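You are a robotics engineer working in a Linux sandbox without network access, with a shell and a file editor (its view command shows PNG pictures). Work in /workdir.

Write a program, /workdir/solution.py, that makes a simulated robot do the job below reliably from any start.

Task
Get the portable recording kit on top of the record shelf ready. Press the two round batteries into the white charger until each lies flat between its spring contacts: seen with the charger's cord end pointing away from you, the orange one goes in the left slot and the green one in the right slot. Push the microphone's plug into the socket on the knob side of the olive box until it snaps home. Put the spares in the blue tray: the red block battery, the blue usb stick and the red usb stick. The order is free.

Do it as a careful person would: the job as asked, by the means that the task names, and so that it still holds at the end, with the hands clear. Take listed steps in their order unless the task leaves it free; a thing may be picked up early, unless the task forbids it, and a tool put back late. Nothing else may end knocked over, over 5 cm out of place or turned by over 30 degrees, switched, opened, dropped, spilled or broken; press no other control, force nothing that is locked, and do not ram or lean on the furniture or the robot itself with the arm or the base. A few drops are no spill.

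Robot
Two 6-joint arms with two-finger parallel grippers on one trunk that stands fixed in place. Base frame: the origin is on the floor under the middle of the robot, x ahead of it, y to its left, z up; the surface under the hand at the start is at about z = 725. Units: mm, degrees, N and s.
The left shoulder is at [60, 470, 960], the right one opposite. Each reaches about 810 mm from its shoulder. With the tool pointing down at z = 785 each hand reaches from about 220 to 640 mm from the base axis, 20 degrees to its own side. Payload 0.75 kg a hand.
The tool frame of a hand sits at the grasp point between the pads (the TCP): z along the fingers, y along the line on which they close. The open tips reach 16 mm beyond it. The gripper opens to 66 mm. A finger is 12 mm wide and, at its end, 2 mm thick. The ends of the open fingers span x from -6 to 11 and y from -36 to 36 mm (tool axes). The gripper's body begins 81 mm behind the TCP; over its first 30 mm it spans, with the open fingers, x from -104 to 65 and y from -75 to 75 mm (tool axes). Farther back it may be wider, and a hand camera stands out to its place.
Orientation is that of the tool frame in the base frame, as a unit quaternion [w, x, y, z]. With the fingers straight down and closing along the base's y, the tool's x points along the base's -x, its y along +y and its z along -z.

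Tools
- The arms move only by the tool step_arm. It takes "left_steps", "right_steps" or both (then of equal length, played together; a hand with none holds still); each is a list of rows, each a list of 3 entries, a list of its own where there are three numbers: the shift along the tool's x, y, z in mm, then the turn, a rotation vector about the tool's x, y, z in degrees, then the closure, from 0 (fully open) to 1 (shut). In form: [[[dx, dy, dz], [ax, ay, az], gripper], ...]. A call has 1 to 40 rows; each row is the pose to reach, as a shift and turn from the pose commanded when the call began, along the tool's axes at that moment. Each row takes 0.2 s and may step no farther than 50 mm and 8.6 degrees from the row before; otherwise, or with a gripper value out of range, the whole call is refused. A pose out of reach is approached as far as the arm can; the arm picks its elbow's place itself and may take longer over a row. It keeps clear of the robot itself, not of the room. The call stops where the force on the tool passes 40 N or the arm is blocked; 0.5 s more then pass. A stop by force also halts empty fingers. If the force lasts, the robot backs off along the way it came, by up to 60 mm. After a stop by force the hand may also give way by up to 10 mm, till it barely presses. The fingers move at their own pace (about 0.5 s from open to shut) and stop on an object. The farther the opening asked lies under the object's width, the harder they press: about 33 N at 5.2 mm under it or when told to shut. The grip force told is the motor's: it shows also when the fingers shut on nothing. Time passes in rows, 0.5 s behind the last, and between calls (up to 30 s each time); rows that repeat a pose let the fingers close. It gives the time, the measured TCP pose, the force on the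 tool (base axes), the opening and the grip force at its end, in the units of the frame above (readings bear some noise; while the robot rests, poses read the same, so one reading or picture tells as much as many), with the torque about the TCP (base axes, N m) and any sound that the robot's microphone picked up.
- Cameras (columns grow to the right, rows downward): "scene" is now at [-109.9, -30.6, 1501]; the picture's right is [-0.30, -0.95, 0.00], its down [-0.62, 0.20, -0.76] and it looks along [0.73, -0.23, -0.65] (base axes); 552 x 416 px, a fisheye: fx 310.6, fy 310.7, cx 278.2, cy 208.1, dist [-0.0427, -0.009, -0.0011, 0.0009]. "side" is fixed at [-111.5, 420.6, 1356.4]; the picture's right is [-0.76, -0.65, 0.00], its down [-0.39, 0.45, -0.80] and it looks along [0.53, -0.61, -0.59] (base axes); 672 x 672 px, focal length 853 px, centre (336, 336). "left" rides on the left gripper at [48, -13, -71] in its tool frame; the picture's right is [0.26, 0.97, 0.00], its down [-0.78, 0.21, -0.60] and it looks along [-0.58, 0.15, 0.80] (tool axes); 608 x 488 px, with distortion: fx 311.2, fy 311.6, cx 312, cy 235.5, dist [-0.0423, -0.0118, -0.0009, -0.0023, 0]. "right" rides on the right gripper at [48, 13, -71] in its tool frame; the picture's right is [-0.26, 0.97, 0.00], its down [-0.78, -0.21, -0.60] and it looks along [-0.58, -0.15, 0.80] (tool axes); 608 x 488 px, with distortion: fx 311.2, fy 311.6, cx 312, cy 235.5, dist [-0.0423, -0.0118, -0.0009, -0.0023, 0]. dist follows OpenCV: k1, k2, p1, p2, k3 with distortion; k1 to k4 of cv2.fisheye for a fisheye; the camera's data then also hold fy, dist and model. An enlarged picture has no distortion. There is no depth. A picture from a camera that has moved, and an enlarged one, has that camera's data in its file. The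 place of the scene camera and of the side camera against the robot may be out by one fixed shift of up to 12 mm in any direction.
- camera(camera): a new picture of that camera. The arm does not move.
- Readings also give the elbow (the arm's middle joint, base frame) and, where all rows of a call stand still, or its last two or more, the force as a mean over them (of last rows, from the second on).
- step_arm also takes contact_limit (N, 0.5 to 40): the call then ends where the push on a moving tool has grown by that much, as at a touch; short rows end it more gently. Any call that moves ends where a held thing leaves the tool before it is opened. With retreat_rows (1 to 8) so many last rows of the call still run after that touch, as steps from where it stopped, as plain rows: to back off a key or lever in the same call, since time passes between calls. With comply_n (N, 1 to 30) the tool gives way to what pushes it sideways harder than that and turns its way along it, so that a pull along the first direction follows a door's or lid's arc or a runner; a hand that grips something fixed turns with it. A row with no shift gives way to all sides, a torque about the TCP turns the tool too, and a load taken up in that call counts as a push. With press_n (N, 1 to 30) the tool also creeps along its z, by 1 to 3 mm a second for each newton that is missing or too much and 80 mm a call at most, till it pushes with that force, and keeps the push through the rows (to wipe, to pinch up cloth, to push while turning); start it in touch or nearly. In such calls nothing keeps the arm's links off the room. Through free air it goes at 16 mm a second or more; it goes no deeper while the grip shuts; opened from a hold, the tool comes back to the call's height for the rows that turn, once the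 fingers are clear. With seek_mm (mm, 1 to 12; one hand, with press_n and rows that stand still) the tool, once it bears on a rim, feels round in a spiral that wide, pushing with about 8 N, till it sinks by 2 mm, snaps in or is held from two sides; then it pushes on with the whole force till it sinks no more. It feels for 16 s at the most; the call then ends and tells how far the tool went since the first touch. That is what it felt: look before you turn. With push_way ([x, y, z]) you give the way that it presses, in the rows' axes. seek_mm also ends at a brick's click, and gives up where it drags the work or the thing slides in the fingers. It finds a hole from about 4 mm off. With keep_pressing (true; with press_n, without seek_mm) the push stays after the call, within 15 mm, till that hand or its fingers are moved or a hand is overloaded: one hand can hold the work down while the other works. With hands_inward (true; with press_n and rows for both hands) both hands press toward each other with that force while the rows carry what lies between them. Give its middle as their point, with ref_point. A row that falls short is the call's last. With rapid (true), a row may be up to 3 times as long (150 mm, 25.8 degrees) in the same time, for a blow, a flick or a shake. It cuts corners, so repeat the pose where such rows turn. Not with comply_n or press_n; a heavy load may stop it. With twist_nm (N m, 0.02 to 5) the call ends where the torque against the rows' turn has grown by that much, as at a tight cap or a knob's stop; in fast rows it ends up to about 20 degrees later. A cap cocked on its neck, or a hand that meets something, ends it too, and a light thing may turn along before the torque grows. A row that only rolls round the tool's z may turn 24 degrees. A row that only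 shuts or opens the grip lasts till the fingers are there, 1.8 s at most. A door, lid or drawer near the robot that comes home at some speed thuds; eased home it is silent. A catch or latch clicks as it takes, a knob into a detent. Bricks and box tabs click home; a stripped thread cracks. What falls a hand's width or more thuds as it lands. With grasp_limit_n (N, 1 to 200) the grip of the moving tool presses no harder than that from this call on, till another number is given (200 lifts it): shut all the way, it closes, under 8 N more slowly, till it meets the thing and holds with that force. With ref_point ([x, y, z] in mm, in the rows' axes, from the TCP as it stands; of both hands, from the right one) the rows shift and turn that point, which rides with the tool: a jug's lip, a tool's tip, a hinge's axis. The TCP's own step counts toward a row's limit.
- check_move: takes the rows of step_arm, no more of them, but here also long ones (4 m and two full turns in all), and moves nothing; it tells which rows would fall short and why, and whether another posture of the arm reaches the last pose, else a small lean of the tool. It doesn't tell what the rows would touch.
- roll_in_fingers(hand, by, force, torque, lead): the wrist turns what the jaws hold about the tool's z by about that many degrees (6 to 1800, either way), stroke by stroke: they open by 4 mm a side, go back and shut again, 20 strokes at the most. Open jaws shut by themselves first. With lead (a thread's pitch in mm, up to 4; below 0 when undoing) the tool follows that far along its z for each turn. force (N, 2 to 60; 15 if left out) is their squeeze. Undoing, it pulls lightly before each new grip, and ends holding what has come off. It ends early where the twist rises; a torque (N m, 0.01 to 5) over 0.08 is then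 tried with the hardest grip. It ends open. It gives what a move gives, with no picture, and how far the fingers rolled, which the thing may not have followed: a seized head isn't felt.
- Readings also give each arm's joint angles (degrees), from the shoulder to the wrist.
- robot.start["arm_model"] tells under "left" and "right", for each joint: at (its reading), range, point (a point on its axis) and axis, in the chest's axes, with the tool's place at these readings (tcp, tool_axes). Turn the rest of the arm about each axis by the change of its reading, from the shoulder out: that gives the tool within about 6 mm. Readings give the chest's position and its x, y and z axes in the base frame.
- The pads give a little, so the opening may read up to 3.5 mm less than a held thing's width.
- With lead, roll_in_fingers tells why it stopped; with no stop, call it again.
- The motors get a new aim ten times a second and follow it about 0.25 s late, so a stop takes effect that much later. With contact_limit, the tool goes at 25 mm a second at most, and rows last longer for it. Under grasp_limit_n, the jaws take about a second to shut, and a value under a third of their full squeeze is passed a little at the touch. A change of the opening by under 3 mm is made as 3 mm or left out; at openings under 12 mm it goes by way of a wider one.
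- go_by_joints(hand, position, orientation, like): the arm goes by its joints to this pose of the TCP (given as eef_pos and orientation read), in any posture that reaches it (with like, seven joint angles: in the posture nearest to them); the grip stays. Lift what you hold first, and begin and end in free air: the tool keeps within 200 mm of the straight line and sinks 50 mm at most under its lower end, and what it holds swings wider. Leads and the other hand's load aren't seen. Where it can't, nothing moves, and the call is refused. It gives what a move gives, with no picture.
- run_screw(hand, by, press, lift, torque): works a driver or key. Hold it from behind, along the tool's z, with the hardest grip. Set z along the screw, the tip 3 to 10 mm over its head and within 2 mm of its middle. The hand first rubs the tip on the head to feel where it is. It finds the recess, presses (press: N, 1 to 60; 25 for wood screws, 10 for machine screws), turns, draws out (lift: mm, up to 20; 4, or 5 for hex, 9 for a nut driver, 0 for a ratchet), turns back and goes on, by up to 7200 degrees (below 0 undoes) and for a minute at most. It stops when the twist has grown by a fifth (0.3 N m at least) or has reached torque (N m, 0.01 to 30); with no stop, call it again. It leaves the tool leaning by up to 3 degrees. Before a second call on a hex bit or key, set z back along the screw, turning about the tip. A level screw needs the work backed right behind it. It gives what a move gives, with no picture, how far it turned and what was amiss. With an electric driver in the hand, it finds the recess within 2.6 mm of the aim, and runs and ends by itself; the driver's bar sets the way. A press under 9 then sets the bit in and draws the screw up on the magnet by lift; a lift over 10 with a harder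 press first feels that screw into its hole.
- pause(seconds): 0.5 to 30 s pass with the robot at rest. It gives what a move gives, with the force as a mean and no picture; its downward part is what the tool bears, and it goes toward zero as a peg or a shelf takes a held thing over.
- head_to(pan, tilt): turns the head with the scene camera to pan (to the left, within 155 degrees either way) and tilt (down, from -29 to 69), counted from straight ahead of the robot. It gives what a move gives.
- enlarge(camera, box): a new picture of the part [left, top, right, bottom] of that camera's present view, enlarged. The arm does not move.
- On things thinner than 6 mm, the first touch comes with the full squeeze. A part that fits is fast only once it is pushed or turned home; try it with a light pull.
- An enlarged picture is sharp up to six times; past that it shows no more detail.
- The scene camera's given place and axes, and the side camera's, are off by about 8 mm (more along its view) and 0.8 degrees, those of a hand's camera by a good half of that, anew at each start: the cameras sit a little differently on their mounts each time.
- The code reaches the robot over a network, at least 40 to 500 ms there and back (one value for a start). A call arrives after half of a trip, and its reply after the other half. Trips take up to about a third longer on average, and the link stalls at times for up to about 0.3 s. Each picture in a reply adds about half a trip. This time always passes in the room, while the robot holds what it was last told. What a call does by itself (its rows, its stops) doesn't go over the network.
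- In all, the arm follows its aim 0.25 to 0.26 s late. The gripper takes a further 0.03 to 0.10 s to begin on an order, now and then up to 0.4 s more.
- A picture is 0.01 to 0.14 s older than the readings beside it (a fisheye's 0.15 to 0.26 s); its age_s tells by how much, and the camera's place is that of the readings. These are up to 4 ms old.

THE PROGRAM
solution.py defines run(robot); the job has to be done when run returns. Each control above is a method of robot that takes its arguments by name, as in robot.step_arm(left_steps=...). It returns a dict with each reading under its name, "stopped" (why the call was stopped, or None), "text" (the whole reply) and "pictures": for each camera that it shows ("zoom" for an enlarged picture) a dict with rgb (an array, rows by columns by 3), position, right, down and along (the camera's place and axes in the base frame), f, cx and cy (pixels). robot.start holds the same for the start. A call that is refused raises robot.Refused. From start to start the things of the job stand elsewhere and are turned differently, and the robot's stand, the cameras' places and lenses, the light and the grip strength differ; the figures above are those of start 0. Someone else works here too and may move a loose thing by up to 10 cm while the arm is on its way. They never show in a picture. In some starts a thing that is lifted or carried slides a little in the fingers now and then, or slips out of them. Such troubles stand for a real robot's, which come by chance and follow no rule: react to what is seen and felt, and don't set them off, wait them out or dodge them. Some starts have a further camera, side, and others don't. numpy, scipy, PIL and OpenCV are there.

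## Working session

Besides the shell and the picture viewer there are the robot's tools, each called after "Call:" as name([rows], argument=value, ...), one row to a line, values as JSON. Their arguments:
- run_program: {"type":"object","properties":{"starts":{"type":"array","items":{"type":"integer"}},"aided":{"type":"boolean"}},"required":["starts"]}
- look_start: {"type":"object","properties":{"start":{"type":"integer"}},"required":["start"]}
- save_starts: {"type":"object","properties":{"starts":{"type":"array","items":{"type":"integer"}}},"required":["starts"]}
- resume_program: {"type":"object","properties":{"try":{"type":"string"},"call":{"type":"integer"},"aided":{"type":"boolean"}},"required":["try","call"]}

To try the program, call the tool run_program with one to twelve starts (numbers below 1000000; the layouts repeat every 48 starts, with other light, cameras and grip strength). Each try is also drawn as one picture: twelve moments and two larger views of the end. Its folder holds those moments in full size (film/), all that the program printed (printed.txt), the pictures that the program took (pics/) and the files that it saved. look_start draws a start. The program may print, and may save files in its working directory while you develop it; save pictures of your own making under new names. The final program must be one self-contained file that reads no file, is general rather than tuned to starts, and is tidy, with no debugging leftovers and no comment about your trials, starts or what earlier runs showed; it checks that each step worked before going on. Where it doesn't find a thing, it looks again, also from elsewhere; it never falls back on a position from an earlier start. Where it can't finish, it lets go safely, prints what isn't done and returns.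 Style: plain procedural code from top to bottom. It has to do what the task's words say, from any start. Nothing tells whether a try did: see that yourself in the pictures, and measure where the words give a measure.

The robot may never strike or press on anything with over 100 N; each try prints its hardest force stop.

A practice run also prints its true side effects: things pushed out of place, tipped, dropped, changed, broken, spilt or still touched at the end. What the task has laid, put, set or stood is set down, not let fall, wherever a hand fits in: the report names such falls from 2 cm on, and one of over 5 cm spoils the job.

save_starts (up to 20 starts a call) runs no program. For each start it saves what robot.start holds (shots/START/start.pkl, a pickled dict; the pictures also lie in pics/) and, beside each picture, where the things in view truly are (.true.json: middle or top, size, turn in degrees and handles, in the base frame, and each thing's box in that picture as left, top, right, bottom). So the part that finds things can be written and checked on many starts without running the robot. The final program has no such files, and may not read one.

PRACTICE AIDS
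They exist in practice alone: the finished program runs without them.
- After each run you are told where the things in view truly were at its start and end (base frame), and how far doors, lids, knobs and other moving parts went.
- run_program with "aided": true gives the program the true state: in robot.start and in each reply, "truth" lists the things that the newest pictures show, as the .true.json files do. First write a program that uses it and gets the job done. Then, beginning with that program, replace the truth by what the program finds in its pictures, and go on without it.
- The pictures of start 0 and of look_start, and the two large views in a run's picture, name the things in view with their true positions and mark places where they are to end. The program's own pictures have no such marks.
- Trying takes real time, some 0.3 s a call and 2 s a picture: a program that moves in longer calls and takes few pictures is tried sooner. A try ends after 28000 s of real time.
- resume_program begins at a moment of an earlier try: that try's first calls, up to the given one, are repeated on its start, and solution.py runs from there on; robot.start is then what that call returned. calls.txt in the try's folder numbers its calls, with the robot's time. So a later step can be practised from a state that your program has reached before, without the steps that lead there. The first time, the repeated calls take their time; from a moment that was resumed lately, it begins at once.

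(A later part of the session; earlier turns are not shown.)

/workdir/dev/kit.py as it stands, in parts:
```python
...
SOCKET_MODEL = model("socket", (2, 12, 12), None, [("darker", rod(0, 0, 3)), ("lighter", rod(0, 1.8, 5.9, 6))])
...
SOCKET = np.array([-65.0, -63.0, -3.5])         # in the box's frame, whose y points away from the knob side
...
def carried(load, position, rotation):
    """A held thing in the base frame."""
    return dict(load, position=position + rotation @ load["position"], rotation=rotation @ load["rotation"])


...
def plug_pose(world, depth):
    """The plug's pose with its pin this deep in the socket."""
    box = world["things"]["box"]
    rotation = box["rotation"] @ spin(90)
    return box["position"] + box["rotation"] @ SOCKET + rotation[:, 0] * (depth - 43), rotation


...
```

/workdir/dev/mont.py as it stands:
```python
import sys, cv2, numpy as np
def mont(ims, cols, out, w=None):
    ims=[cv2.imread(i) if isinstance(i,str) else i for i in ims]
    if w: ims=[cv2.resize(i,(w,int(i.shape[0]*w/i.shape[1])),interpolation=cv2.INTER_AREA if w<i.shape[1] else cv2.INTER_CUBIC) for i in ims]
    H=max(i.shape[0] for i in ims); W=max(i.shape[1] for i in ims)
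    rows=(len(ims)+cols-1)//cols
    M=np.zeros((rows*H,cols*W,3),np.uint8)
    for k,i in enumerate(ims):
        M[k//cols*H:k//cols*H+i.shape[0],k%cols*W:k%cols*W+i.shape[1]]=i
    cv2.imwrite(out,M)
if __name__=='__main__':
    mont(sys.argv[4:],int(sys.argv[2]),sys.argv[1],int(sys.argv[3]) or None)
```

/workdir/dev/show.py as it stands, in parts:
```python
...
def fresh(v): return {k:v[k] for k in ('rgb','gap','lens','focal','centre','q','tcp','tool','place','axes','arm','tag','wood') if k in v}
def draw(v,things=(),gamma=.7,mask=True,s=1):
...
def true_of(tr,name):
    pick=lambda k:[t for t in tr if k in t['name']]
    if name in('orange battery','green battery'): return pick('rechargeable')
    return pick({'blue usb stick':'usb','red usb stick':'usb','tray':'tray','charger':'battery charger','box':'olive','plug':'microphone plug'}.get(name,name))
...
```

Call:
run_program(starts=[10,25,26,34], aided=true)

```text
start 10: the program ran to its end; ended at 1689 s after 562 calls; force stops 1, the hardest at 40 N; side effects: none; picture: runs/041_start10/film.png
truly, at the start (base frame, mm): rechargeable battery middle [395.0, -60.0, 732.0], turned 19.0 degrees; first charger slot top [499.0, -57.0, 743.0], turned 90.0 degrees; rechargeable battery middle [353.0, -114.0, 732.0], turned -23.0 degrees; second charger slot top [461.0, -57.0, 743.0], turned 90.0 degrees; usb stick middle [401.0, 140.0, 729.0], turned 90.0 degrees; blue battery tray middle [541.0, 188.0, 732.0], turned -4.0 degrees; usb stick middle [621.0, 70.0, 729.0], turned 90.0 degrees; block battery middle [401.0, 65.0, 749.0], turned 177.0 degrees; microphone plug middle [408.0, -200.0, 731.0], turned 90.0 degrees; interface input socket middle [507.0, -164.0, 748.0], turned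 -90.0 degrees; interface gain knob middle [499.0, -200.0, 748.0], turned to 135.0 degrees (shut 0.0, open 270.0); interface volume knob middle [499.0, -280.0, 753.0], turned to 135.0 degrees (shut 0.0, open 270.0); microphone cord middle [469.0, -322.0, 742.0]; olive audio interface middle [570.0, -230.0, 751.0], turned -90.0 degrees; battery charger middle [480.0, -50.0, 739.0], turned 180.0 degrees; charger mains cord middle [592.0, -115.0, 729.0]
truly, at the end (base frame, mm): rechargeable battery middle [487.0, -62.0, 750.0], turned 94.0 degrees; first charger slot top [485.0, -63.0, 743.0], turned 94.0 degrees; rechargeable battery middle [449.0, -65.0, 750.0], turned -86.0 degrees; second charger slot top [448.0, -66.0, 743.0], turned 94.0 degrees; usb stick middle [582.0, 287.0, 729.0], turned 120.0 degrees; blue battery tray middle [614.0, 169.0, 732.0], turned -5.0 degrees; usb stick middle [584.0, 175.0, 733.0], turned -4.0 degrees; block battery middle [608.0, 163.0, 753.0], turned -95.0 degrees; microphone plug middle [488.0, -163.0, 748.0], turned -87.0 degrees; interface input socket middle [508.0, -162.0, 748.0], turned -87.0 degrees; microphone cord middle [451.0, -329.0, 740.0]; headphones middle [500.0, 410.0, 762.0], turned 90.0 degrees; interface volume knob middle [506.0, -278.0, 752.0], turned to 135.0 degrees (shut 0.0, open 270.0); interface gain knob middle [502.0, -198.0, 748.0], turned to 135.0 degrees (shut 0.0, open 270.0); microphone middle [571.0, -465.0, 744.0], turned 87.0 degrees; olive audio interface middle [574.0, -224.0, 751.0], turned -87.0 degrees
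truly, parts that move: interface gain knob turns from 0 (shut) to 270 (open) degrees: 135 at the start, 135 to 135 on the way, 135 at the end; interface volume knob turns from 0 (shut) to 270 (open) degrees: 135 at the start, 135 to 135 on the way, 135 at the end
se 0.56 0.29 [491.79 -62.   731.98] [  4.79  -0.   -18.02 179.22]
   479 see orange battery False 0.56 0.29 [491.79 -62.   731.98] [  4.79  -0.   -18.02 179.22]
   479 see orange battery False 0.56 0.29 [491.79 -62.   731.98] [  4.79  -0.   -18.02 179.22]
the orange battery was not found
   484 see charger True 0.77 0.10 [469.04 -55.41 739.49] [ 3.04  2.59  0.49 -0.36]
   488 see orange battery False 0.56 0.29 [491.79 -62.   731.98] [  4.79  -0.   -18.02 179.22]
   488 see orange battery False 0.56 0.29 [491.79 -62.   731.98] [  4.79  -0.   -18.02 179.22]
   488 see orange battery False 0.56 0.29 [491.79 -62.   731.98] [  4.79  -0.   -18.02 179.22]
   502 see orange battery False 0.56 0.29 [491.79 -62.   731.98] [  4.79  -0.   -18.02 179.22]
   502 see orange battery False 0.56 0.29 [491.79 -62.   731.98] [  4.79  -0.   -18.02 179.22]
the orange battery was not found
   507 see charger True 0.79 0.10 [469.16 -55.54 739.49] [ 3.16  2.46  0.49 -0.44]
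there is no way to take the blue usb stick
   513 see tray True 0.90 0.14 [620.02 171.14 731.98] [ 6.02  2.14 -0.02 -0.45]
   517 see blue usb stick True 0.78 0.18 [585.29 289.59 728.98] [ 3.29  2.59 -0.02  0.03]
there is no way to take the blue usb stick
   522 see tray True 0.91 0.14 [620.08 171.24 731.98] [ 6.08  2.24 -0.02 -0.38]
   526 see blue usb stick True 0.81 0.17 [585.66 289.73 728.98] [ 3.66  2.73 -0.02  0.19]
there is no way to take the blue usb stick
   531 see tray True 0.90 0.14 [619.91 171.35 731.98] [ 5.91  2.35 -0.02 -0.32]
   535 see blue usb stick True 0.68 0.18 [586.35 289.88 728.98] [ 4.35  2.88 -0.02  0.19]
there is no way to take the blue usb stick
   540 see tray True 0.90 0.14 [620.   171.13 731.98] [ 6.    2.13 -0.02 -0.34]
   544 see blue usb stick True 0.70 0.18 [585.42 289.76 728.98] [ 3.42  2.76 -0.02 -0.07]
there is no way to take the blue usb stick
   549 see tray True 0.90 0.14 [619.85 171.28 731.98] [ 5.85  2.28 -0.02 -0.47]
   554 see charger True 0.77 0.11 [469.21 -55.57 739.49] [ 3.21  2.43  0.49 -0.6 ]
   554 slot 0.88 [0.07 1.1  0.02] -0.0 True [([487.0, -62.0, 750.0], 1), ([449.0, -65.0, 750.0], 30)]
   560 see tray True 0.88 0.16 [619.38 171.46 731.98] [ 5.38  2.46 -0.02 -0.59]
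   560 see red usb stick True 0.95 0.14 [588.11 177.42 732.98] [ 4.11  2.42 -0.02  0.29]
   560 see block battery True 0.95 0.13 [611.86 165.53 751.48] [ 3.86  2.53 -1.52 -2.17]
Not done: the orange battery is not in the charger; the blue usb stick is not in the tray
t 1688.7
calls 562 real 2836

start 25: the program ran to its end; ended at 545 s after 252 calls; force stops 1, the hardest at 40 N; side effects: none; picture: runs/041_start25/film.png
truly, at the start (base frame, mm): rechargeable battery middle [333.0, 12.0, 732.0], turned -94.0 degrees; first charger slot top [449.0, -107.0, 743.0], turned 90.0 degrees; rechargeable battery middle [273.0, -34.0, 732.0], turned 117.0 degrees; second charger slot top [411.0, -107.0, 743.0], turned 90.0 degrees; usb stick middle [351.0, 90.0, 729.0], turned 90.0 degrees; blue battery tray middle [440.0, 40.0, 732.0], turned 90.0 degrees; usb stick middle [571.0, 20.0, 729.0], turned 90.0 degrees; block battery middle [370.0, 31.0, 749.0], turned -87.0 degrees; microphone plug middle [358.0, -250.0, 731.0], turned 90.0 degrees; interface input socket middle [457.0, -214.0, 748.0], turned -90.0 degrees; interface gain knob middle [449.0, -250.0, 748.0], turned to 135.0 degrees (shut 0.0, open 270.0); interface volume knob middle [449.0, -330.0, 753.0], turned to 135.0 degrees (shut 0.0, open 270.0); battery charger middle [430.0, -100.0, 739.0], turned -180.0 degrees; olive audio interface middle [520.0, -280.0, 751.0], turned -90.0 degrees; microphone cord middle [419.0, -372.0, 742.0]; charger mains cord middle [542.0, -165.0, 729.0]
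truly, at the end (base frame, mm): rechargeable battery middle [449.0, -111.0, 750.0], turned 90.0 degrees; first charger slot top [448.0, -111.0, 743.0], turned 89.0 degrees; rechargeable battery middle [409.0, -111.0, 750.0], turned -91.0 degrees; second charger slot top [411.0, -110.0, 743.0], turned 89.0 degrees; usb stick middle [442.0, 6.0, 733.0], turned 90.0 degrees; blue battery tray middle [441.0, 38.0, 732.0], turned 90.0 degrees; usb stick middle [440.0, 75.0, 733.0], turned 76.0 degrees; block battery middle [425.0, 43.0, 753.0], turned 75.0 degrees; microphone plug middle [440.0, -210.0, 748.0], turned -87.0 degrees; interface input socket middle [460.0, -209.0, 748.0], turned -87.0 degrees; microphone cord middle [401.0, -378.0, 740.0]; interface volume knob middle [458.0, -325.0, 752.0], turned to 135.0 degrees (shut 0.0, open 270.0); headphones middle [450.0, 360.0, 762.0], turned 90.0 degrees; interface gain knob middle [454.0, -246.0, 748.0], turned to 135.0 degrees (shut 0.0, open 270.0); olive audio interface middle [527.0, -271.0, 751.0], turned -87.0 degrees; microphone middle [521.0, -515.0, 744.0], turned 87.0 degrees
truly, parts that move: interface gain knob turns from 0 (shut) to 270 (open) degrees: 135 at the start, 135 to 135 on the way, 135 at the end; interface volume knob turns from 0 (shut) to 270 (open) degrees: 135 at the start, 135 to 135 on the way, 135 at the end
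 0.85 0.21 [429.35  38.93 752.22] [ 4.35 -4.07 -0.78 -1.96]
141 t 305.1 BRING orange battery r c16 y85 l8 g28 
   146 see orange battery True 0.75 0.22 [337.32   8.23 732.72] [ 4.32 -3.77  0.72 -1.31]
   152 seat_battery
   154 load 0.42 [ 5.99  0.16 12.91] moved [-0.03  0.16  0.41] [-0.02  4.58 -0.03] err [ 2.2  -3.32  0.54 -1.33] gap 12.9 tilt 101.7 
   154 see charger True 0.71 0.19 [ 432.07 -105.89  740.22] [ 2.07 -4.89  1.22 -0.27]
   172 see charger True 0.80 0.11 [ 432.09 -108.23  740.22] [ 2.09 -4.23  1.22 -0.2 ]
   172 slot 0.77 [-0.23  1.29 -0.02] 0.0 True [([449.0, -111.0, 750.0], 0), ([409.0, -111.0, 750.0], 22)]
172 t 368.9 BRING plug r c3 y177 l15 g26 
   176 see box True 0.75 0.16 [ 518.92 -285.12  751.72] [-1.08 -5.12  0.72 -0.19]
   196 see box True 0.60 0.18 [ 582.93 -282.48  751.72] [-3.07 -6.48  0.72 -0.88]
196 t 422.2 BRING plug r c3 y177 l15 g26 
   199 see plug True 0.55 0.39 [ 359.68 -253.07  731.72] [ 1.68 -4.07  0.72  0.12]
   206 plug_in
   211 shift right [ 0.16  1.   -0.02]
   215 shift left [1.69 0.93 0.57]
   215 load 0.53 [-1.61 -0.07 14.44] moved [-2.68 -0.07  0.51] [0.08 0.28 0.31] err [ 0.15 -5.56  0.18 -1.34] gap 10.5 tilt 89.5 [90]
   215 socket [ 518.8  -217.72  748.22] [([521.0, -212.0, 747.0], -88.0, 90)]
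   228 push [ 518.74 -217.59  747.85] [([500.0, -213.0, 747.0], -88.0, 90), ([521.0, -212.0, 747.0], -88.0, 90)]
   # 229 step_arm stopped in row 5 (right hand): the force on the tool passed its limit at 40 snap [ 498. -206.  764.] [2. 2. 1.] [ 34.  39.   0.  93. -15.  34.  44.] 5
   230 pushed [ 521.94 -215.76  750.7 ] [([503.0, -210.0, 750.0], -90.0, 89), ([522.0, -210.0, 749.0], -90.0, 89)]
   240 see box True 0.68 0.17 [ 524.34 -277.74  751.72] [-2.66 -6.74  0.72 -0.65]
   240 plug sits 0.48 [ 2.54 -2.65  0.29 -0.25] True
   244 see charger True 0.86 0.10 [ 432.4  -108.12  740.22] [ 2.4  -4.12  1.22 -0.53]
   244 slot 0.67 [-0.18  1.08  0.  ] -0.0 True [([449.0, -111.0, 750.0], 0), ([409.0, -111.0, 750.0], 22)]
   244 slot 0.91 [ 0.74 -1.65  0.01] -0.0 True [([449.0, -111.0, 750.0], 0), ([409.0, -111.0, 750.0], 22)]
   250 see tray True 0.95 0.16 [446.07  32.13 732.72] [ 5.07 -5.87  0.72 -0.9 ]
   250 see red usb stick True 0.79 0.15 [445.66  69.73 733.72] [ 5.66 -5.27  0.72 -1.12]
   250 see blue usb stick True 0.79 0.15 [446.84   0.97 733.72] [ 4.84 -5.03  0.72 -0.99]
   250 see block battery True 0.82 0.13 [430.66  38.15 752.22] [ 5.66 -4.85 -0.78  0.95]
The recording kit is ready.
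t 544.7
calls 252 real 833

start 26: the program ran to its end; ended at 1364 s after 609 calls; force stops 0; side effects: interface was pushed out of place; picture: runs/041_start26/film.png
truly, at the start (base frame, mm): rechargeable battery middle [338.0, -21.0, 732.0], turned 178.0 degrees; first charger slot top [499.0, -7.0, 743.0], turned 90.0 degrees; rechargeable battery middle [312.0, 126.0, 732.0], turned -104.0 degrees; second charger slot top [461.0, -7.0, 743.0], turned 90.0 degrees; usb stick middle [401.0, 190.0, 729.0], turned 90.0 degrees; blue battery tray middle [506.0, 224.0, 732.0], turned -94.0 degrees; usb stick middle [621.0, 120.0, 729.0], turned 90.0 degrees; block battery middle [378.0, 148.0, 749.0], turned 30.0 degrees; microphone plug middle [408.0, -150.0, 731.0], turned 90.0 degrees; interface input socket middle [507.0, -114.0, 748.0], turned -90.0 degrees; interface gain knob middle [499.0, -150.0, 748.0], turned to 135.0 degrees (shut 0.0, open 270.0); battery charger middle [480.0, 0.0, 739.0], turned 180.0 degrees; interface volume knob middle [499.0, -230.0, 753.0], turned to 135.0 degrees (shut 0.0, open 270.0); microphone cord middle [469.0, -272.0, 742.0]; olive audio interface middle [570.0, -180.0, 751.0], turned -90.0 degrees; charger mains cord middle [592.0, -65.0, 729.0]
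truly, at the end (base frame, mm): rechargeable battery middle [489.0, -6.0, 750.0], turned -90.0 degrees; first charger slot top [490.0, -4.0, 743.0], turned 90.0 degrees; rechargeable battery middle [451.0, -3.0, 750.0], turned -90.0 degrees; second charger slot top [452.0, -4.0, 743.0], turned 90.0 degrees; usb stick middle [484.0, 244.0, 733.0], turned -169.0 degrees; blue battery tray middle [501.0, 227.0, 732.0], turned -95.0 degrees; usb stick middle [505.0, 196.0, 733.0], turned 84.0 degrees; block battery middle [515.0, 268.0, 753.0], turned -5.0 degrees; microphone plug middle [372.0, -94.0, 731.0], turned -66.0 degrees; microphone cord middle [402.0, -272.0, 736.0]; headphones middle [500.0, 460.0, 762.0], turned 90.0 degrees; microphone middle [571.0, -415.0, 744.0], turned 87.0 degrees; interface volume knob middle [566.0, -230.0, 752.0], turned to 135.0 degrees (shut 0.0, open 270.0); interface gain knob middle [563.0, -150.0, 747.0], turned to 135.0 degrees (shut 0.0, open 270.0)
truly, parts that move: interface gain knob turns from 0 (shut) to 270 (open) degrees: 135 at the start, 135 to 135 on the way, 135 at the end; interface volume knob turns from 0 (shut) to 270 (open) degrees: 135 at the start, 135 to 135 on the way, 135 at the end
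44 -0.62]
   470 see plug True 0.49 0.19 [367.58 -94.65 731.44] [-1.42 -0.65  0.44 -0.13]
470 t 1092.5 BRING plug r c1 y25 l15 g26 
   473 see plug True 0.61 0.35 [366.99 -95.36 731.44] [-2.01 -1.36  0.44  1.48]
   480 plug_in
   484 shift right None
   487 shift right None
   490 shift right None
the socket was not seen
   495 load 0.61 [-0.03  0.   14.21] moved [0. 0. 0.] [0. 0. 0.] err [-2.77  0.31 -0.08 -0.09] gap 10.5 tilt 89.9 [90]
   503 see plug True 0.65 0.58 [371.74 -94.36 731.44] [1.74 0.64 0.44 2.59]
   508 see box True 0.77 0.15 [ 629.78 -182.77  751.44] [-5.22 -4.77  0.44 -0.65]
   512 see plug True 0.56 0.20 [368.58 -95.69 731.44] [-1.42 -0.69  0.44 -0.46]
512 t 1170.6 BRING plug r c1 y24 l15 g26 
   515 see plug True 0.59 0.34 [367.46 -96.14 731.44] [-2.54 -1.14  0.44  0.87]
   520 plug_in
   524 shift right None
   527 shift right None
   530 shift right None
the socket was not seen
   535 load 0.59 [ 0.58 -0.   14.7 ] moved [0. 0. 0.] [0. 0. 0.] err [-3.34  0.46  0.29  0.06] gap 10.5 tilt 89.7 [90]
   544 see plug True 0.66 0.50 [372.12 -93.63 731.44] [1.12 0.37 0.44 2.37]
   549 see box True 0.77 0.15 [ 629.46 -182.76  751.44] [-5.54 -4.76  0.44 -0.59]
   553 see plug True 0.55 0.19 [369.27 -95.   731.44] [-1.73 -1.    0.44 -0.21]
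553 t 1247.7 BRING plug r c1 y24 l15 g26 
   556 see plug True 0.60 0.35 [368.22 -95.53 731.44] [-2.78 -1.53  0.44  1.2 ]
   564 plug_in
   568 shift right None
   571 shift right None
   574 shift right None
the socket was not seen
   579 load 0.60 [ 0.75 -0.   14.11] moved [0. 0. 0.] [0. 0. 0.] err [-3.88  0.09  0.38  0.13] gap 10.5 tilt 89.9 [90]
   588 see plug True 0.63 0.58 [372.45 -92.94 731.44] [0.45 1.06 0.44 2.52]
   593 see box True 0.81 0.15 [ 629.61 -182.31  751.44] [-5.39 -4.31  0.44 -0.64]
   597 see plug True 0.49 0.19 [369.79 -94.04 731.44] [-2.21 -0.04  0.44 -0.48]
   601 see charger True 0.83 0.11 [470.23   0.06 739.94] [-0.77 -2.94  0.94 -0.86]
   601 slot 0.74 [-0.97 -1.1   0.  ] 0.0 True [([489.0, -6.0, 750.0], 0), ([451.0, -3.0, 750.0], 0)]
   607 see tray True 0.84 0.16 [500.24 223.99 732.44] [-0.76 -3.01  0.44 -0.17]
   607 see red usb stick True 0.76 0.16 [503.93 193.02 733.44] [-1.07 -2.98  0.44 -0.13]
   607 see blue usb stick True 0.96 0.14 [483.39 240.54 733.44] [-0.61 -3.46  0.44  0.24]
   607 see block battery True 0.82 0.15 [514.18 263.96 751.94] [-0.82 -4.04 -1.06 -0.75]
Not done: the orange battery is not in the charger; the plug is not in the box
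t 1363.3
calls 609 real 1978

start 34: the program ran to its end; ended at 818 s after 306 calls; force stops 1, the hardest at 40 N; side effects: none; picture: runs/041_start34/film.png
truly, at the start (base frame, mm): rechargeable battery middle [367.0, 105.0, 732.0], turned 117.0 degrees; first charger slot top [499.0, -7.0, 743.0], turned 90.0 degrees; rechargeable battery middle [366.0, 34.0, 732.0], turned -2.0 degrees; second charger slot top [461.0, -7.0, 743.0], turned 90.0 degrees; usb stick middle [401.0, 190.0, 729.0], turned 90.0 degrees; blue battery tray middle [487.0, 270.0, 732.0], turned 13.0 degrees; usb stick middle [621.0, 120.0, 729.0], turned 90.0 degrees; block battery middle [326.0, 191.0, 749.0], turned -13.0 degrees; microphone plug middle [408.0, -150.0, 731.0], turned 90.0 degrees; interface input socket middle [507.0, -114.0, 748.0], turned -90.0 degrees; interface gain knob middle [499.0, -150.0, 748.0], turned to 135.0 degrees (shut 0.0, open 270.0); interface volume knob middle [499.0, -230.0, 753.0], turned to 135.0 degrees (shut 0.0, open 270.0); microphone cord middle [469.0, -272.0, 742.0]; olive audio interface middle [570.0, -180.0, 751.0], turned -90.0 degrees; battery charger middle [480.0, 0.0, 739.0], turned 180.0 degrees; charger mains cord middle [592.0, -65.0, 729.0]
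truly, at the end (base frame, mm): rechargeable battery middle [499.0, -15.0, 750.0], turned -89.0 degrees; first charger slot top [499.0, -14.0, 743.0], turned 90.0 degrees; rechargeable battery middle [462.0, -14.0, 750.0], turned -91.0 degrees; second charger slot top [462.0, -13.0, 743.0], turned 90.0 degrees; usb stick middle [456.0, 259.0, 733.0], turned -168.0 degrees; blue battery tray middle [491.0, 268.0, 732.0], turned 13.0 degrees; usb stick middle [520.0, 276.0, 733.0], turned 14.0 degrees; block battery middle [488.0, 255.0, 753.0], turned 87.0 degrees; microphone plug middle [488.0, -114.0, 748.0], turned -88.0 degrees; interface input socket middle [507.0, -113.0, 748.0], turned -88.0 degrees; microphone cord middle [451.0, -280.0, 740.0]; headphones middle [500.0, 460.0, 762.0], turned 90.0 degrees; interface volume knob middle [504.0, -230.0, 752.0], turned to 135.0 degrees (shut 0.0, open 270.0); microphone middle [571.0, -415.0, 744.0], turned 87.0 degrees; interface gain knob middle [500.0, -150.0, 748.0], turned to 135.0 degrees (shut 0.0, open 270.0); olive audio interface middle [573.0, -177.0, 751.0], turned -88.0 degrees
truly, parts that move: interface gain knob turns from 0 (shut) to 270 (open) degrees: 135 at the start, 135 to 135 on the way, 135 at the end; interface volume knob turns from 0 (shut) to 270 (open) degrees: 135 at the start, 135 to 135 on the way, 135 at the end
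True 0.72 0.23 [441.37  94.3  732.32] [-0.63 -1.7   0.32 -0.68]
188 t 536.0 BRING orange battery l c35 y-1 l40 g28 
   192 see orange battery True 0.75 0.37 [440.77  95.32 732.32] [-1.23 -0.68  0.32 -0.17]
   198 seat_battery
   201 load 0.51 [ 5.81 -0.04 14.68] moved [-0.46 -0.04 -0.03] [-0.03 -0.19 -0.04] err [-1.27 -1.26  1.23  0.45] gap 12.8 tilt 81.9 
   201 see charger True 0.65 0.22 [478.46  -6.53 739.82] [-1.54 -3.53  0.82 -0.98]
   218 see charger True 0.80 0.12 [478.92  -8.67 739.82] [-2.08 -1.67  0.82 -1.  ]
   218 slot 0.46 [ 0.87 -0.08  0.02] 0.0 True [([499.0, -15.0, 750.0], 0), ([462.0, -14.0, 750.0], 30)]
218 t 604.4 BRING plug r c2 y-179 l15 g26 
   224 see box True 0.83 0.15 [ 565.34 -182.25  751.32] [-4.66 -2.25  0.32  0.07]
   245 see box True 0.81 0.14 [ 629.89 -180.    751.32] [-5.11 -3.    0.32 -0.77]
245 t 672.2 BRING plug r c2 y-179 l15 g26 
   249 see plug True 0.69 0.38 [ 406.39 -150.89  731.32] [-1.61 -0.89  0.32 -0.81]
   255 plug_in
   260 shift right [ 0.25  1.94 -0.12]
   263 shift left [ 0.43  0.38 -0.15]
   263 load 0.58 [-0.21  0.46 14.21] moved [-0.89  0.46  0.78] [-0.09 -0.14 -0.38] err [-3.05 -1.95  0.73 -0.51] gap 10.7 tilt 89.9 [90]
   263 socket [ 565.53 -114.39  747.82] [([571.0, -113.0, 747.0], -88.0, 90)]
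   282 push [ 564.65 -113.98  747.34] [([549.0, -113.0, 748.0], -89.0, 89), ([571.0, -112.0, 747.0], -89.0, 90)]
   # 283 step_arm stopped in row 5 (right hand): the force on the tool passed its limit at 40 snap [ 547. -107.  764.] [11. 10. -1.] [ 39.  57.   0.  56. -10.  54.  44.] 5
   284 pushed [ 568.04 -112.29  748.61] [([552.0, -111.0, 749.0], -90.0, 89), ([572.0, -111.0, 748.0], -90.0, 89)]
   294 see box True 0.67 0.16 [ 567.85 -179.99  751.32] [-5.15 -2.99  0.32 -0.14]
   294 plug sits 0.58 [-1.72 -0.5  -0.12  0.39] True
   298 see charger True 0.81 0.11 [478.68  -7.57 739.82] [-2.32 -0.57  0.82 -0.85]
   298 slot 0.67 [ 0.73  0.2  -0.01] 0.0 True [([499.0, -15.0, 750.0], 0), ([462.0, -14.0, 750.0], 30)]
   298 slot 0.85 [ 0.31 -0.24  0.01] -0.0 True [([499.0, -15.0, 750.0], 0), ([462.0, -14.0, 750.0], 30)]
   304 see tray True 0.92 0.16 [489.84 265.89 732.32] [-1.16 -2.11  0.32 -0.26]
   304 see red usb stick True 0.88 0.14 [519.87 274.34 733.32] [-0.13 -1.66  0.32 -1.15]
   304 see blue usb stick True 0.93 0.15 [455.69 257.09 733.32] [-0.31 -1.91  0.32 -0.42]
   304 see block battery True 0.83 0.14 [487.76 252.94 751.82] [-0.24 -2.06 -1.18  2.56]
The recording kit is ready.
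t 817.3
calls 306 real 1227
```

```bash
cd /workdir; cut -c1-190 runs/041_start10/printed.txt | sed -n 4,110p
```

```text
   49 see orange battery True 0.73 0.11 [398.87 -57.24 731.98] [ 3.87  2.76 -0.02  0.15]
   49 see green battery True 0.74 0.10 [ 356.44 -111.89  731.98] [ 3.44  2.11 -0.02 -0.95]
   49 see blue usb stick True 0.82 0.11 [405.07 142.24 728.98] [ 4.07  2.24 -0.02 -0.05]
   49 see red usb stick True 0.86 0.15 [625.61  72.04 728.98] [ 4.61  2.04 -0.02  0.55]
   49 see block battery True 0.77 0.11 [404.46  66.95 747.48] [ 3.46  1.95 -1.52  0.35]
   49 see tray True 0.60 0.14 [548.43 190.16 731.98] [ 7.43  2.16 -0.02 -0.63]
   49 see charger True 0.66 0.08 [484.01 -47.77 739.48] None
   49 see box True 0.62 0.13 [ 570.72 -227.33  750.98] [ 0.72  2.67 -0.02 -0.16]
   49 see plug True 0.58 0.15 [ 411.58 -198.5   730.98] [ 3.58  1.5  -0.02 -1.59]
49 t 102.9 BRING red usb stick l c39 y-9 l40 g35 
   52 see red usb stick True 0.79 0.57 [623.74  71.55 728.98] [ 2.74  1.55 -0.02  0.07]
   61 load 0.70 [ 3.72 -0.02 13.47] moved [-2.65 -0.02 -1.07] [ 1.69  8.7  -0.05] err [ 4.06  2.11  1.3  -1.14] gap 16.7 tilt 80.8 
   61 see tray False 0.60 0.14 [548.43 190.16 731.98] [-64.57  20.16  -0.02   0.37]
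   65 see tray False 0.60 0.14 [548.43 190.16 731.98] [-64.57  20.16  -0.02   0.37]
   65 see tray True 0.54 0.28 [617.98 172.36 731.98] [ 4.98  2.36 -0.02 -0.42]
   67 load 0.63 [ 3.41 -0.04 13.43] moved [-0.31 -0.02 -0.04] [ 1.12 -0.18  0.64] err [ 3.59  2.44  1.47 -2.79] gap 16.7 tilt 89.7 
   67 see tray False 0.54 0.28 [617.98 172.36 731.98] [ 4.98  2.36 -0.02 -0.42]
   71 see tray True 0.42 0.26 [617.25 171.96 731.98] [ 4.25  1.96 -0.02 -0.32]
   73 load 0.71 [ 5.09 -0.12 13.99] moved [ 1.68 -0.08  0.56] [-1.57  1.4  -1.43] err [ 3.03  4.8   1.88 -0.35] gap 16.7 tilt 88.3 
   73 see tray True 0.36 0.99 [617.29 178.7  731.98] [ 4.29  8.7  -0.02 -0.49]
   83 see red usb stick True 0.66 0.90 [587.25 181.4  732.98] [ 3.25  6.4  -0.02  1.09]
83 t 213.1 BRING green battery r c17 y-24 l8 g28 
   88 see green battery True 0.75 0.23 [ 356.51 -111.76  731.98] [ 3.51  2.24 -0.02 -1.33]
   94 seat_battery
   96 load 0.51 [ 5.36 -0.05 12.54] moved [-0.13 -0.05 -0.  ] [-0.01  1.16 -0.08] err [ 3.13  1.48  0.2  -0.43] gap 12.8 tilt 81.0 
   96 see charger True 0.69 0.18 [483.69 -48.32 739.48] [3.69 1.68 0.48 0.82]
   114 see charger True 0.80 0.11 [482.55 -48.56 739.48] [3.55 2.44 0.48 0.39]
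   114 slot 0.89 [1.29 0.88 0.02] -0.0 True [([395.0, -60.0, 732.0], 0), ([461.0, -59.0, 750.0], 0)]
114 t 279.7 BRING orange battery r c26 y19 l8 g28 
   117 see orange battery True 0.76 0.23 [397.83 -57.87 731.98] [ 2.83  2.13 -0.02 -0.93]
   124 seat_battery
   126 load 0.60 [ 5.11 -0.01 12.95] moved [ 0.59 -0.01  0.28] [0.01 1.7  0.1 ] err [ 2.66  1.49  0.8  -0.56] gap 12.8 tilt 96.3 
   126 see charger True 0.56 0.24 [482.14 -49.67 739.48] [3.14 1.33 0.48 0.48]
   143 see charger True 0.70 0.13 [478.05 -50.73 739.48] [3.05 2.27 0.48 0.08]
   143 slot 0.74 [-1.19  1.69  0.01] -0.0 True [([495.0, -59.0, 750.0], 2), ([457.0, -61.0, 750.0], 0)]
143 t 344.8 BRING blue usb stick l c21 y-0 l30 g32 
   148 see blue usb stick True 0.74 0.45 [404.24 141.12 728.98] [ 3.24  1.12 -0.02 -0.34]
   157 load 0.74 [ 6.33 -0.08 14.05] moved [-0.51 -0.08 -0.56] [ 0.01  9.07 -0.03] err [ 3.34  1.99  2.51 -0.3 ] gap 16.7 tilt 99.5 
   157 see tray True 0.68 0.82 [621.5  169.73 731.98] [ 7.5   0.73 -0.02  0.06]
   159 load 0.75 [ 6.15 -0.16 14.16] moved [-0.19 -0.09  0.11] [ 0.04 -0.05 -0.02] err [3.53 1.54 1.96 0.01] gap 16.7 tilt 90.5 
   159 see tray False 0.68 0.82 [621.5  169.73 731.98] [ 7.5   0.73 -0.02  0.06]
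   163 see tray True 0.47 0.25 [618.33 170.79 731.98] [ 4.33  1.79 -0.02 -0.49]
   165 load 0.77 [ 6.62 -0.12 14.24] moved [0.47 0.05 0.08] [0.03 0.08 0.02] err [ 3.37  1.38  2.21 -0.22] gap 16.7 tilt 91.0 
   165 see tray False 0.47 0.25 [618.33 170.79 731.98] [ 4.33  1.79 -0.02 -0.49]
   169 see tray True 0.58 0.24 [618.52 170.95 731.98] [ 4.52  1.95 -0.02 -0.38]
   171 load 0.75 [ 8.32 -0.16 14.7 ] moved [ 1.7  -0.04  0.46] [0.04 0.64 0.01] err [ 1.36  1.79  2.77 -0.1 ] gap 16.7 tilt 91.3 
   171 see tray False 0.58 0.24 [618.52 170.95 731.98] [ 4.52  1.95 -0.02 -0.38]
   175 see tray True 0.44 0.25 [618.47 170.78 731.98] [ 4.47  1.78 -0.02 -0.49]
the tray was not seen well from above
   179 load 0.75 [ 7.85 -0.08 15.67] moved [-0.47  0.07  0.97] [ 0.1  -0.04  0.07] err [ 3.16  0.56  1.89 -0.92] gap 16.7 tilt 90.0 
   189 see blue usb stick True 0.70 0.56 [582.73 285.97 728.98] [ 0.73 -1.03 -0.02  1.32]
   194 see tray True 0.90 0.14 [620.04 171.17 731.98] [ 6.04  2.17 -0.02 -0.45]
   198 see blue usb stick True 0.77 0.19 [585.53 289.66 728.98] [ 3.53  2.66 -0.02 -0.01]
198 t 481.6 BRING block battery l c16 y-93 l25 g40 
   201 see block battery True 0.85 0.25 [404.59  67.58 747.48] [ 3.59  2.58 -1.52  4.05]
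   210 load 0.84 [ 8.51 -0.06 19.68] moved [ 0.01 -0.06  0.21] [ 0.09 -2.2   0.11] err [ 3.23  2.34 -2.38  2.57] gap 25.7 tilt 90.2 
   210 see tray False 0.90 0.14 [620.04 171.17 731.98] [ 6.04  2.17 -0.02 -0.45]
   214 see tray True 0.38 0.25 [620.71 170.55 731.98] [ 6.71  1.55 -0.02 -0.44]
   216 load 0.80 [ 9.22 -0.17 20.67] moved [ 0.72 -0.1   0.98] [-0.03 -1.96 -0.16] err [ 2.39  2.01 -1.65 -0.02] gap 25.4 tilt 89.5 
   216 see tray False 0.38 0.25 [620.71 170.55 731.98] [ 6.71  1.55 -0.02 -0.44]
   220 see tray True 0.44 0.25 [618.28 170.68 731.98] [ 4.28  1.68 -0.02 -0.47]
   222 load 0.82 [ 9.54 -0.02 21.31] moved [0.32 0.14 0.64] [-0.42 -0.88 -0.02] err [ 2.29  1.57 -1.63 -0.34] gap 25.4 tilt 89.6 
   222 see tray True 0.70 0.86 [616.86 171.18 731.98] [ 2.86  2.18 -0.02 -0.05]
   230 see block battery True 0.91 0.22 [611.61 165.23 751.48] [ 3.61  2.23 -1.52 -3.26]
230 t 558.6 BRING green battery r c36 y90 l8 g28 
   235 see green battery True 0.62 0.26 [460.66 -59.31 750.01] [3.66 1.69 0.01 0.03]
   242 seat_battery
   245 load 0.42 [ 5.81 -0.02 14.  ] moved [ 0.44 -0.02 -0.11] [-0.02 11.9  -0.06] err [ 2.85  2.52 -4.53 -0.34] gap 13.0 tilt 109.5 
   245 see charger True 0.69 0.18 [474.83 -53.6  739.48] [3.83 1.4  0.48 1.05]
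   264 see charger True 0.80 0.11 [474.59 -53.68 739.48] [ 3.59  1.32  0.48 -0.41]
   264 slot 0.88 [0.9  0.92 6.22] -0.209 False [([489.0, -61.0, 750.0], 18), ([454.0, -64.0, 756.0], 44)]
264 t 661.3 BRING green battery r c23 y-87 l8 g28 
   267 see green battery True 0.64 0.24 [457.33 -61.39 756.2 ] [ 3.33  2.61  0.2  -0.66]
   276 seat_battery
   279 load 0.59 [ 5.32  0.02 12.53] moved [-0.15  0.02  0.13] [ 0.01  1.72 -0.35] err [ 2.82  0.22  1.02 -0.25] gap 12.8 tilt 84.2 
   279 see charger True 0.63 0.21 [474.57 -54.97 739.48] [ 3.57  0.03  0.48 -0.92]
   296 see charger True 0.74 0.12 [469.23 -55.58 739.48] [ 3.23  2.42  0.48 -0.55]
   296 slot 0.91 [0.07 1.06 0.02] -0.0 True [([487.0, -62.0, 750.0], 1), ([449.0, -65.0, 750.0], 30)]
296 t 755.5 BRING orange battery r c48 y90 l15 g28 
   299 see orange battery False 0.74 0.39 [498.44 -56.31 750.  ] [11.44  5.69 -0.   -3.72]
   299 see orange battery True 0.56 0.29 [491.79 -62.   731.98] [  4.79  -0.   -18.02 179.22]
the orange battery has been moved
299 t 791.9 BRING plug r c3 y178 l15 g26 
   304 see box True 0.87 0.14 [ 571.97 -228.59  750.98] [ 1.97  1.41 -0.02 -0.14]
   323 see box True 0.60 0.17 [ 636.19 -225.58  750.98] [ 1.19  1.42 -0.02 -0.38]
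323 t 877.2 BRING plug r c3 y178 l15 g26 
   326 see plug True 0.51 0.41 [ 412.42 -198.01  730.98] [ 4.42  1.99 -0.02  1.25]
   332 plug_in
   337 shift right [0.22 0.98 0.07]
   341 shift left [-0.25  0.11 -0.62]
   341 load 0.66 [-2.11  0.27 14.57] moved [-2.68  0.27  0.43] [-0.   -3.24 -0.05] err [ 3.68  1.16  0.5  -1.19] gap 10.6 tilt 93.2 [95]
   341 socket [ 571.74 -161.44  747.48] [([571.0, -163.0, 747.0], -88.0, 90)]
   352 push [ 571.24 -161.13  746.5 ] [([549.0, -164.0, 746.0], -88.0, 91), ([571.0, -163.0, 747.0], -88.0, 90)]
   # 353 step_arm stopped in row 4 (right hand): the force on the tool passed its limit at 40 snap [ 549. -162.  762.] [10.  7. -1.] [35. 54.  0. 63. -8. 55. 38.] 5
   354 pushed [ 574.05 -159.4   749.26] [([552.0, -162.0, 749.0], -90.0, 89), ([572.0, -162.0, 749.0], -90.0, 89)]
   364 see box True 0.63 0.16 [ 575.41 -223.    750.98] [ 1.41  1.   -0.02 -0.05]
   364 plug sits 0.46 [ 3.61  3.71 -0.43 -0.65] True
there is no way to take the orange battery
   369 see charger True 0.77 0.10 [469.08 -55.53 739.49] [ 3.08  2.47  0.49 -0.31]
   373 see orange battery False 0.56 0.29 [491.79 -62.   731.98] [  4.79  -0.   -18.02 179.22]
   373 see orange battery False 0.56 0.29 [491.79 -62.   731.98] [  4.79  -0.   -18.02 179.22]
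   373 see orange battery False 0.56 0.29 [491.79 -62.   731.98] [  4.79  -0.   -18.02 179.22]
   387 see orange battery False 0.56 0.29 [491.79 -62.   731.98] [  4.79  -0.   -18.02 179.22]
   387 see orange battery False 0.56 0.29 [491.79 -62.   731.98] [  4.79  -0.   -18.02 179.22]
the orange battery was not found
   392 see charger True 0.78 0.10 [469.06 -55.64 739.49] [ 3.06  2.36  0.49 -0.36]
   396 see orange battery False 0.56 0.29 [491.79 -62.   731.98] [  4.79  -0.   -18.02 179.22]
```

```bash
cd /workdir && cut -c1-190 runs/041_start26/printed.txt | sed -n 13,100p; cat /tmp/t33.txt | grep -E 'NONE|RELAY' | sed 's/ g[0-9]* / /g'; wc -l /tmp/t33.txt
```

```text
49 t 104.8 BRING red usb stick l c23 y0 l35 g32 
   52 see red usb stick True 0.77 0.50 [619.33 116.06 729.44] [-1.67 -3.94  0.44 -0.57]
   61 load 0.73 [ 2.88 -0.14 14.29] moved [-2.58 -0.14 -0.24] [ 0.01  8.38 -0.04] err [ 0.66 -3.53  1.62  0.05] gap 16.7 tilt 98.3 
   61 see tray True 0.56 0.30 [511.12 220.04 732.44] [ 5.12 -3.96  0.44 -1.72]
   71 see red usb stick True 0.78 0.55 [513.   187.1  733.44] [ 1.   -3.9   0.44 -1.67]
71 t 167.6 BRING block battery l c4 y27 l8 g32 
   74 see block battery True 0.74 0.27 [377.92 144.71 747.94] [-0.08 -3.29 -1.06  3.27]
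   83 load 0.74 [ 6.82  0.16 20.34] moved [ 0.21  0.16 -0.03] [-0.2  -0.2   0.11] err [-0.2  -2.97 -2.16  0.31] gap 16.3 tilt 90.2 
   83 see tray True 0.58 0.33 [506.26 218.49 732.44] [-1.74 -3.51  0.44 -0.27]
   93 see block battery True 0.77 0.34 [518.44 259.4  751.94] [-2.56 -3.6  -1.06  0.53]
93 t 213.3 BRING orange battery r c30 y-3 l20 g28 
   98 see orange battery True 0.77 0.24 [336.01 -21.58 732.44] [-1.99 -0.58  0.44 -0.03]
   105 seat_battery
   107 load 0.47 [ 6.57 -0.19 13.56] moved [ 0.2  -0.19 -0.44] [-0.02 -0.43 -0.05] err [-2.18 -2.06 -0.71 -0.58] gap 12.6 tilt 82.1 
   107 see charger True 0.60 0.25 [478.25  -3.53 739.94] [-1.75 -3.53  0.94 -0.41]
   126 see charger True 0.80 0.13 [478.02  -7.13 739.94] [-0.98 -3.13  0.94 -0.01]
   126 slot 0.47 [ 0.01 -0.65 -0.02] 0.0 True [([497.0, -12.0, 750.0], 0), ([312.0, 126.0, 732.0], 0)]
126 t 284.7 BRING blue usb stick l c18 y-0 l30 g32 
   131 see blue usb stick True 0.73 0.46 [399.38 186.1  729.44] [-1.62 -3.9   0.44 -0.03]
   142 load 0.76 [ 3.05 -0.09 14.27] moved [-1.37 -0.09 -0.25] [0.05 9.1  0.05] err [-1.04 -2.77  1.44 -0.17] gap 16.7 tilt 99.1 
   142 see tray True 0.54 0.92 [506.63 214.82 732.44] [-1.37 -7.18  0.44  0.94]
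   152 see blue usb stick True 0.83 0.42 [483.36 239.24 733.44] [-0.64 -4.76  0.44 -0.59]
152 t 342.0 BRING green battery l c24 y-104 l30 g28 
   156 see green battery True 0.71 0.30 [310.74 122.86 732.44] [-1.26 -3.14  0.44 -0.01]
   162 seat_battery
   164 load 0.57 [ 5.17  0.12 13.59] moved [-0.65  0.12 -0.3 ] [-0.15  0.44 -0.25] err [-2.36 -2.9   1.04 -0.3 ] gap 12.6 tilt 81.7 
   164 see charger True 0.68 0.20 [478.34  -9.13 739.94] [-0.66 -5.13  0.94 -0.05]
   186 see charger True 0.80 0.11 [470.08  -1.39 739.94] [-0.92 -4.39  0.94 -1.04]
   186 slot 0.86 [-0.3  -0.72  0.01] 0.0 True [([489.0, -6.0, 750.0], 0), ([451.0, -3.0, 750.0], 0)]
186 t 409.8 BRING orange battery l c51 y-92 l35 g28 
   189 see orange battery False 0.47 0.45 [495.81 -14.57 750.42] [ 6.81 -8.57  0.42 -1.93]
   189 see orange battery False 0.47 0.45 [495.81 -14.57 750.42] [ 6.81 -8.57  0.42 -1.93]
the orange battery is not where it was
   196 see charger True 0.86 0.10 [470.24  -0.41 739.94] [-0.76 -3.41  0.94 -0.84]
   200 see orange battery False 0.47 0.45 [495.81 -14.57 750.42] [ 6.81 -8.57  0.42 -1.93]
   200 see orange battery False 0.47 0.45 [495.81 -14.57 750.42] [ 6.81 -8.57  0.42 -1.93]
   200 see orange battery False 0.47 0.45 [495.81 -14.57 750.42] [ 6.81 -8.57  0.42 -1.93]
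   215 see orange battery False 0.47 0.45 [495.81 -14.57 750.42] [ 6.81 -8.57  0.42 -1.93]
   215 see orange battery False 0.47 0.45 [495.81 -14.57 750.42] [ 6.81 -8.57  0.42 -1.93]
the orange battery was not found
   220 see charger True 0.85 0.10 [470.32  -0.2  739.94] [-0.68 -3.2   0.94 -0.89]
   224 see orange battery False 0.47 0.45 [495.81 -14.57 750.42] [ 6.81 -8.57  0.42 -1.93]
   224 see orange battery False 0.47 0.45 [495.81 -14.57 750.42] [ 6.81 -8.57  0.42 -1.93]
   224 see orange battery False 0.47 0.45 [495.81 -14.57 750.42] [ 6.81 -8.57  0.42 -1.93]
   238 see orange battery False 0.47 0.45 [495.81 -14.57 750.42] [ 6.81 -8.57  0.42 -1.93]
   238 see orange battery False 0.47 0.45 [495.81 -14.57 750.42] [ 6.81 -8.57  0.42 -1.93]
the orange battery was not found
   243 see charger True 0.87 0.10 [470.28  -0.64 739.94] [-0.72 -3.64  0.94 -0.85]
   247 see orange battery False 0.47 0.45 [495.81 -14.57 750.42] [ 6.81 -8.57  0.42 -1.93]
   247 see orange battery False 0.47 0.45 [495.81 -14.57 750.42] [ 6.81 -8.57  0.42 -1.93]
   247 see orange battery False 0.47 0.45 [495.81 -14.57 750.42] [ 6.81 -8.57  0.42 -1.93]
   261 see orange battery False 0.47 0.45 [495.81 -14.57 750.42] [ 6.81 -8.57  0.42 -1.93]
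   261 see orange battery False 0.47 0.45 [495.81 -14.57 750.42] [ 6.81 -8.57  0.42 -1.93]
the orange battery was not found
   266 see charger True 0.86 0.10 [470.29  -0.5  739.94] [-0.71 -3.5   0.94 -0.93]
   270 see orange battery False 0.47 0.45 [495.81 -14.57 750.42] [ 6.81 -8.57  0.42 -1.93]
   270 see orange battery False 0.47 0.45 [495.81 -14.57 750.42] [ 6.81 -8.57  0.42 -1.93]
   270 see orange battery False 0.47 0.45 [495.81 -14.57 750.42] [ 6.81 -8.57  0.42 -1.93]
   284 see orange battery False 0.47 0.45 [495.81 -14.57 750.42] [ 6.81 -8.57  0.42 -1.93]
   284 see orange battery False 0.47 0.45 [495.81 -14.57 750.42] [ 6.81 -8.57  0.42 -1.93]
the orange battery was not found
   289 see charger True 0.86 0.10 [470.35  -0.39 739.94] [-0.65 -3.39  0.94 -0.8 ]
   293 see orange battery False 0.47 0.45 [495.81 -14.57 750.42] [ 6.81 -8.57  0.42 -1.93]
   293 see orange battery False 0.47 0.45 [495.81 -14.57 750.42] [ 6.81 -8.57  0.42 -1.93]
   293 see orange battery False 0.47 0.45 [495.81 -14.57 750.42] [ 6.81 -8.57  0.42 -1.93]
   307 see orange battery False 0.47 0.45 [495.81 -14.57 750.42] [ 6.81 -8.57  0.42 -1.93]
   307 see orange battery False 0.47 0.45 [495.81 -14.57 750.42] [ 6.81 -8.57  0.42 -1.93]
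the orange battery was not found
   312 see charger True 0.86 0.10 [470.45  -0.59 739.94] [-0.55 -3.59  0.94 -0.92]
   316 see orange battery False 0.47 0.45 [495.81 -14.57 750.42] [ 6.81 -8.57  0.42 -1.93]
   316 see orange battery False 0.47 0.45 [495.81 -14.57 750.42] [ 6.81 -8.57  0.42 -1.93]
   316 see orange battery False 0.47 0.45 [495.81 -14.57 750.42] [ 6.81 -8.57  0.42 -1.93]
   330 see orange battery False 0.47 0.45 [495.81 -14.57 750.42] [ 6.81 -8.57  0.42 -1.93]
   330 see orange battery False 0.47 0.45 [495.81 -14.57 750.42] [ 6.81 -8.57  0.42 -1.93]
the orange battery was not found
   335 see charger True 0.86 0.10 [470.54  -0.46 739.94] [-0.46 -3.46  0.94 -0.98]
   339 see orange battery False 0.47 0.45 [495.81 -14.57 750.42] [ 6.81 -8.57  0.42 -1.93]
   339 see orange battery False 0.47 0.45 [495.81 -14.57 750.42] [ 6.81 -8.57  0.42 -1.93]
   339 see orange battery False 0.47 0.45 [495.81 -14.57 750.42] [ 6.81 -8.57  0.42 -1.93]
   353 see orange battery False 0.47 0.45 [495.81 -14.57 750.42] [ 6.81 -8.57  0.42 -1.93]
   353 see orange battery False 0.47 0.45 [495.81 -14.57 750.42] [ 6.81 -8.57  0.42 -1.93]
the orange battery was not found
   358 see charger True 0.87 0.10 [470.37  -0.25 739.94] [-0.63 -3.25  0.94 -0.93]
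358 t 864.6 BRING plug r c2 y-180 l15 g26 
   362 see box True 0.75 0.18 [ 565.17 -184.18  751.44] [-4.83 -4.18  0.44 -0.1 ]
   382 see box True 0.78 0.15 [ 629.63 -182.95  751.44] [-5.37 -4.95  0.44 -0.53]
382 t 921.1 BRING plug r c2 y-180 l15 g26 
   386 see plug True 0.73 0.37 [ 406.21 -151.74  731.44] [-1.79 -1.74  0.44  0.07]
21 68s MOVED orange [278. 186.] -112|red l39 y-10 l40 |gre r16 y-50 l8 |blu l10 y-0 l20 |blo l2 y-112 l8 |ora l27 y68 l8 RELAY [344.  48.]|ora r16 y30 l8 
72 /tmp/t33.txt
```

```bash
cd /workdir && cat > dev/t34.py <<'EOF'
from show import *
for run,ns in (('041_start10',(61,67,157,159,245)),('041_start26',(61,142))):
    for v in pickle.load(open(f'runs/{run}/views.pkl','rb')):
        if v['n'] in ns:
            t=carried(v['load'],v['tcp'],v['tool']);T=min(true_of(v['truth'],t['name']),key=lambda a:np.linalg.norm(a['centre']-t['position']))
            print(run,v['n'],t['name'],'assumed pitch %.1f'%np.degrees(np.arcsin(t['rotation'][2,0])),T['centre'],T['tilt'],T['yaw'])
V=pickle.load(open('runs/041_start26/views.pkl','rb'))
Z=[v for v in V if v['rgb'].shape[0]!=488][:3]
print([(v['n'],v['arm']['mount'][0]) for v in Z])
w=pickle.load(open('runs/041_start26/snap382.pkl','rb'));b=w['things']['box'];R=plug_pose(w,0)[1]
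sk=dict(SOCKET_MODEL,position=b['position']+b['rotation']@SOCKET,rotation=R)
ims=[cv2.resize(draw(fresh(v),[sk]),(608,488)) for v in Z]
V=pickle.load(open('runs/041_start10/views.pkl','rb'));w=pickle.load(open('runs/041_start10/snap198.pkl','rb'))
im2=[draw(fresh(v),[w['things']['tray']]) for v in V if v['n'] in (67,159,165)]
cv2.imwrite('/tmp/m.png',np.vstack([np.hstack(ims),np.hstack(im2)]))
EOF
python3 dev/t34.py
```

```text
041_start10 61 red usb stick assumed pitch -0.5 [575.0, 202.0, 760.0] 90 -5.0
041_start10 67 red usb stick assumed pitch -0.3 [585.0, 193.0, 755.0] 81 -4.0
041_start10 157 blue usb stick assumed pitch 0.5 [617.0, 166.0, 757.0] 90 85.0
041_start10 159 blue usb stick assumed pitch 0.6 [617.0, 164.0, 750.0] 81 85.0
041_start10 245 green battery assumed pitch 7.5 [455.0, -61.0, 787.0] 45 90.0
041_start26 61 red usb stick assumed pitch -0.1 [492.0, 193.0, 763.0] 90 85.0
041_start26 142 blue usb stick assumed pitch 0.1 [494.0, 230.0, 761.0] 90 -169.0
[(399, array([ 42.71,  18.06, -71.25])), (402, array([ 42.71,  18.06, -71.25])), (405, array([ 42.71,  18.06, -71.25]))]
```

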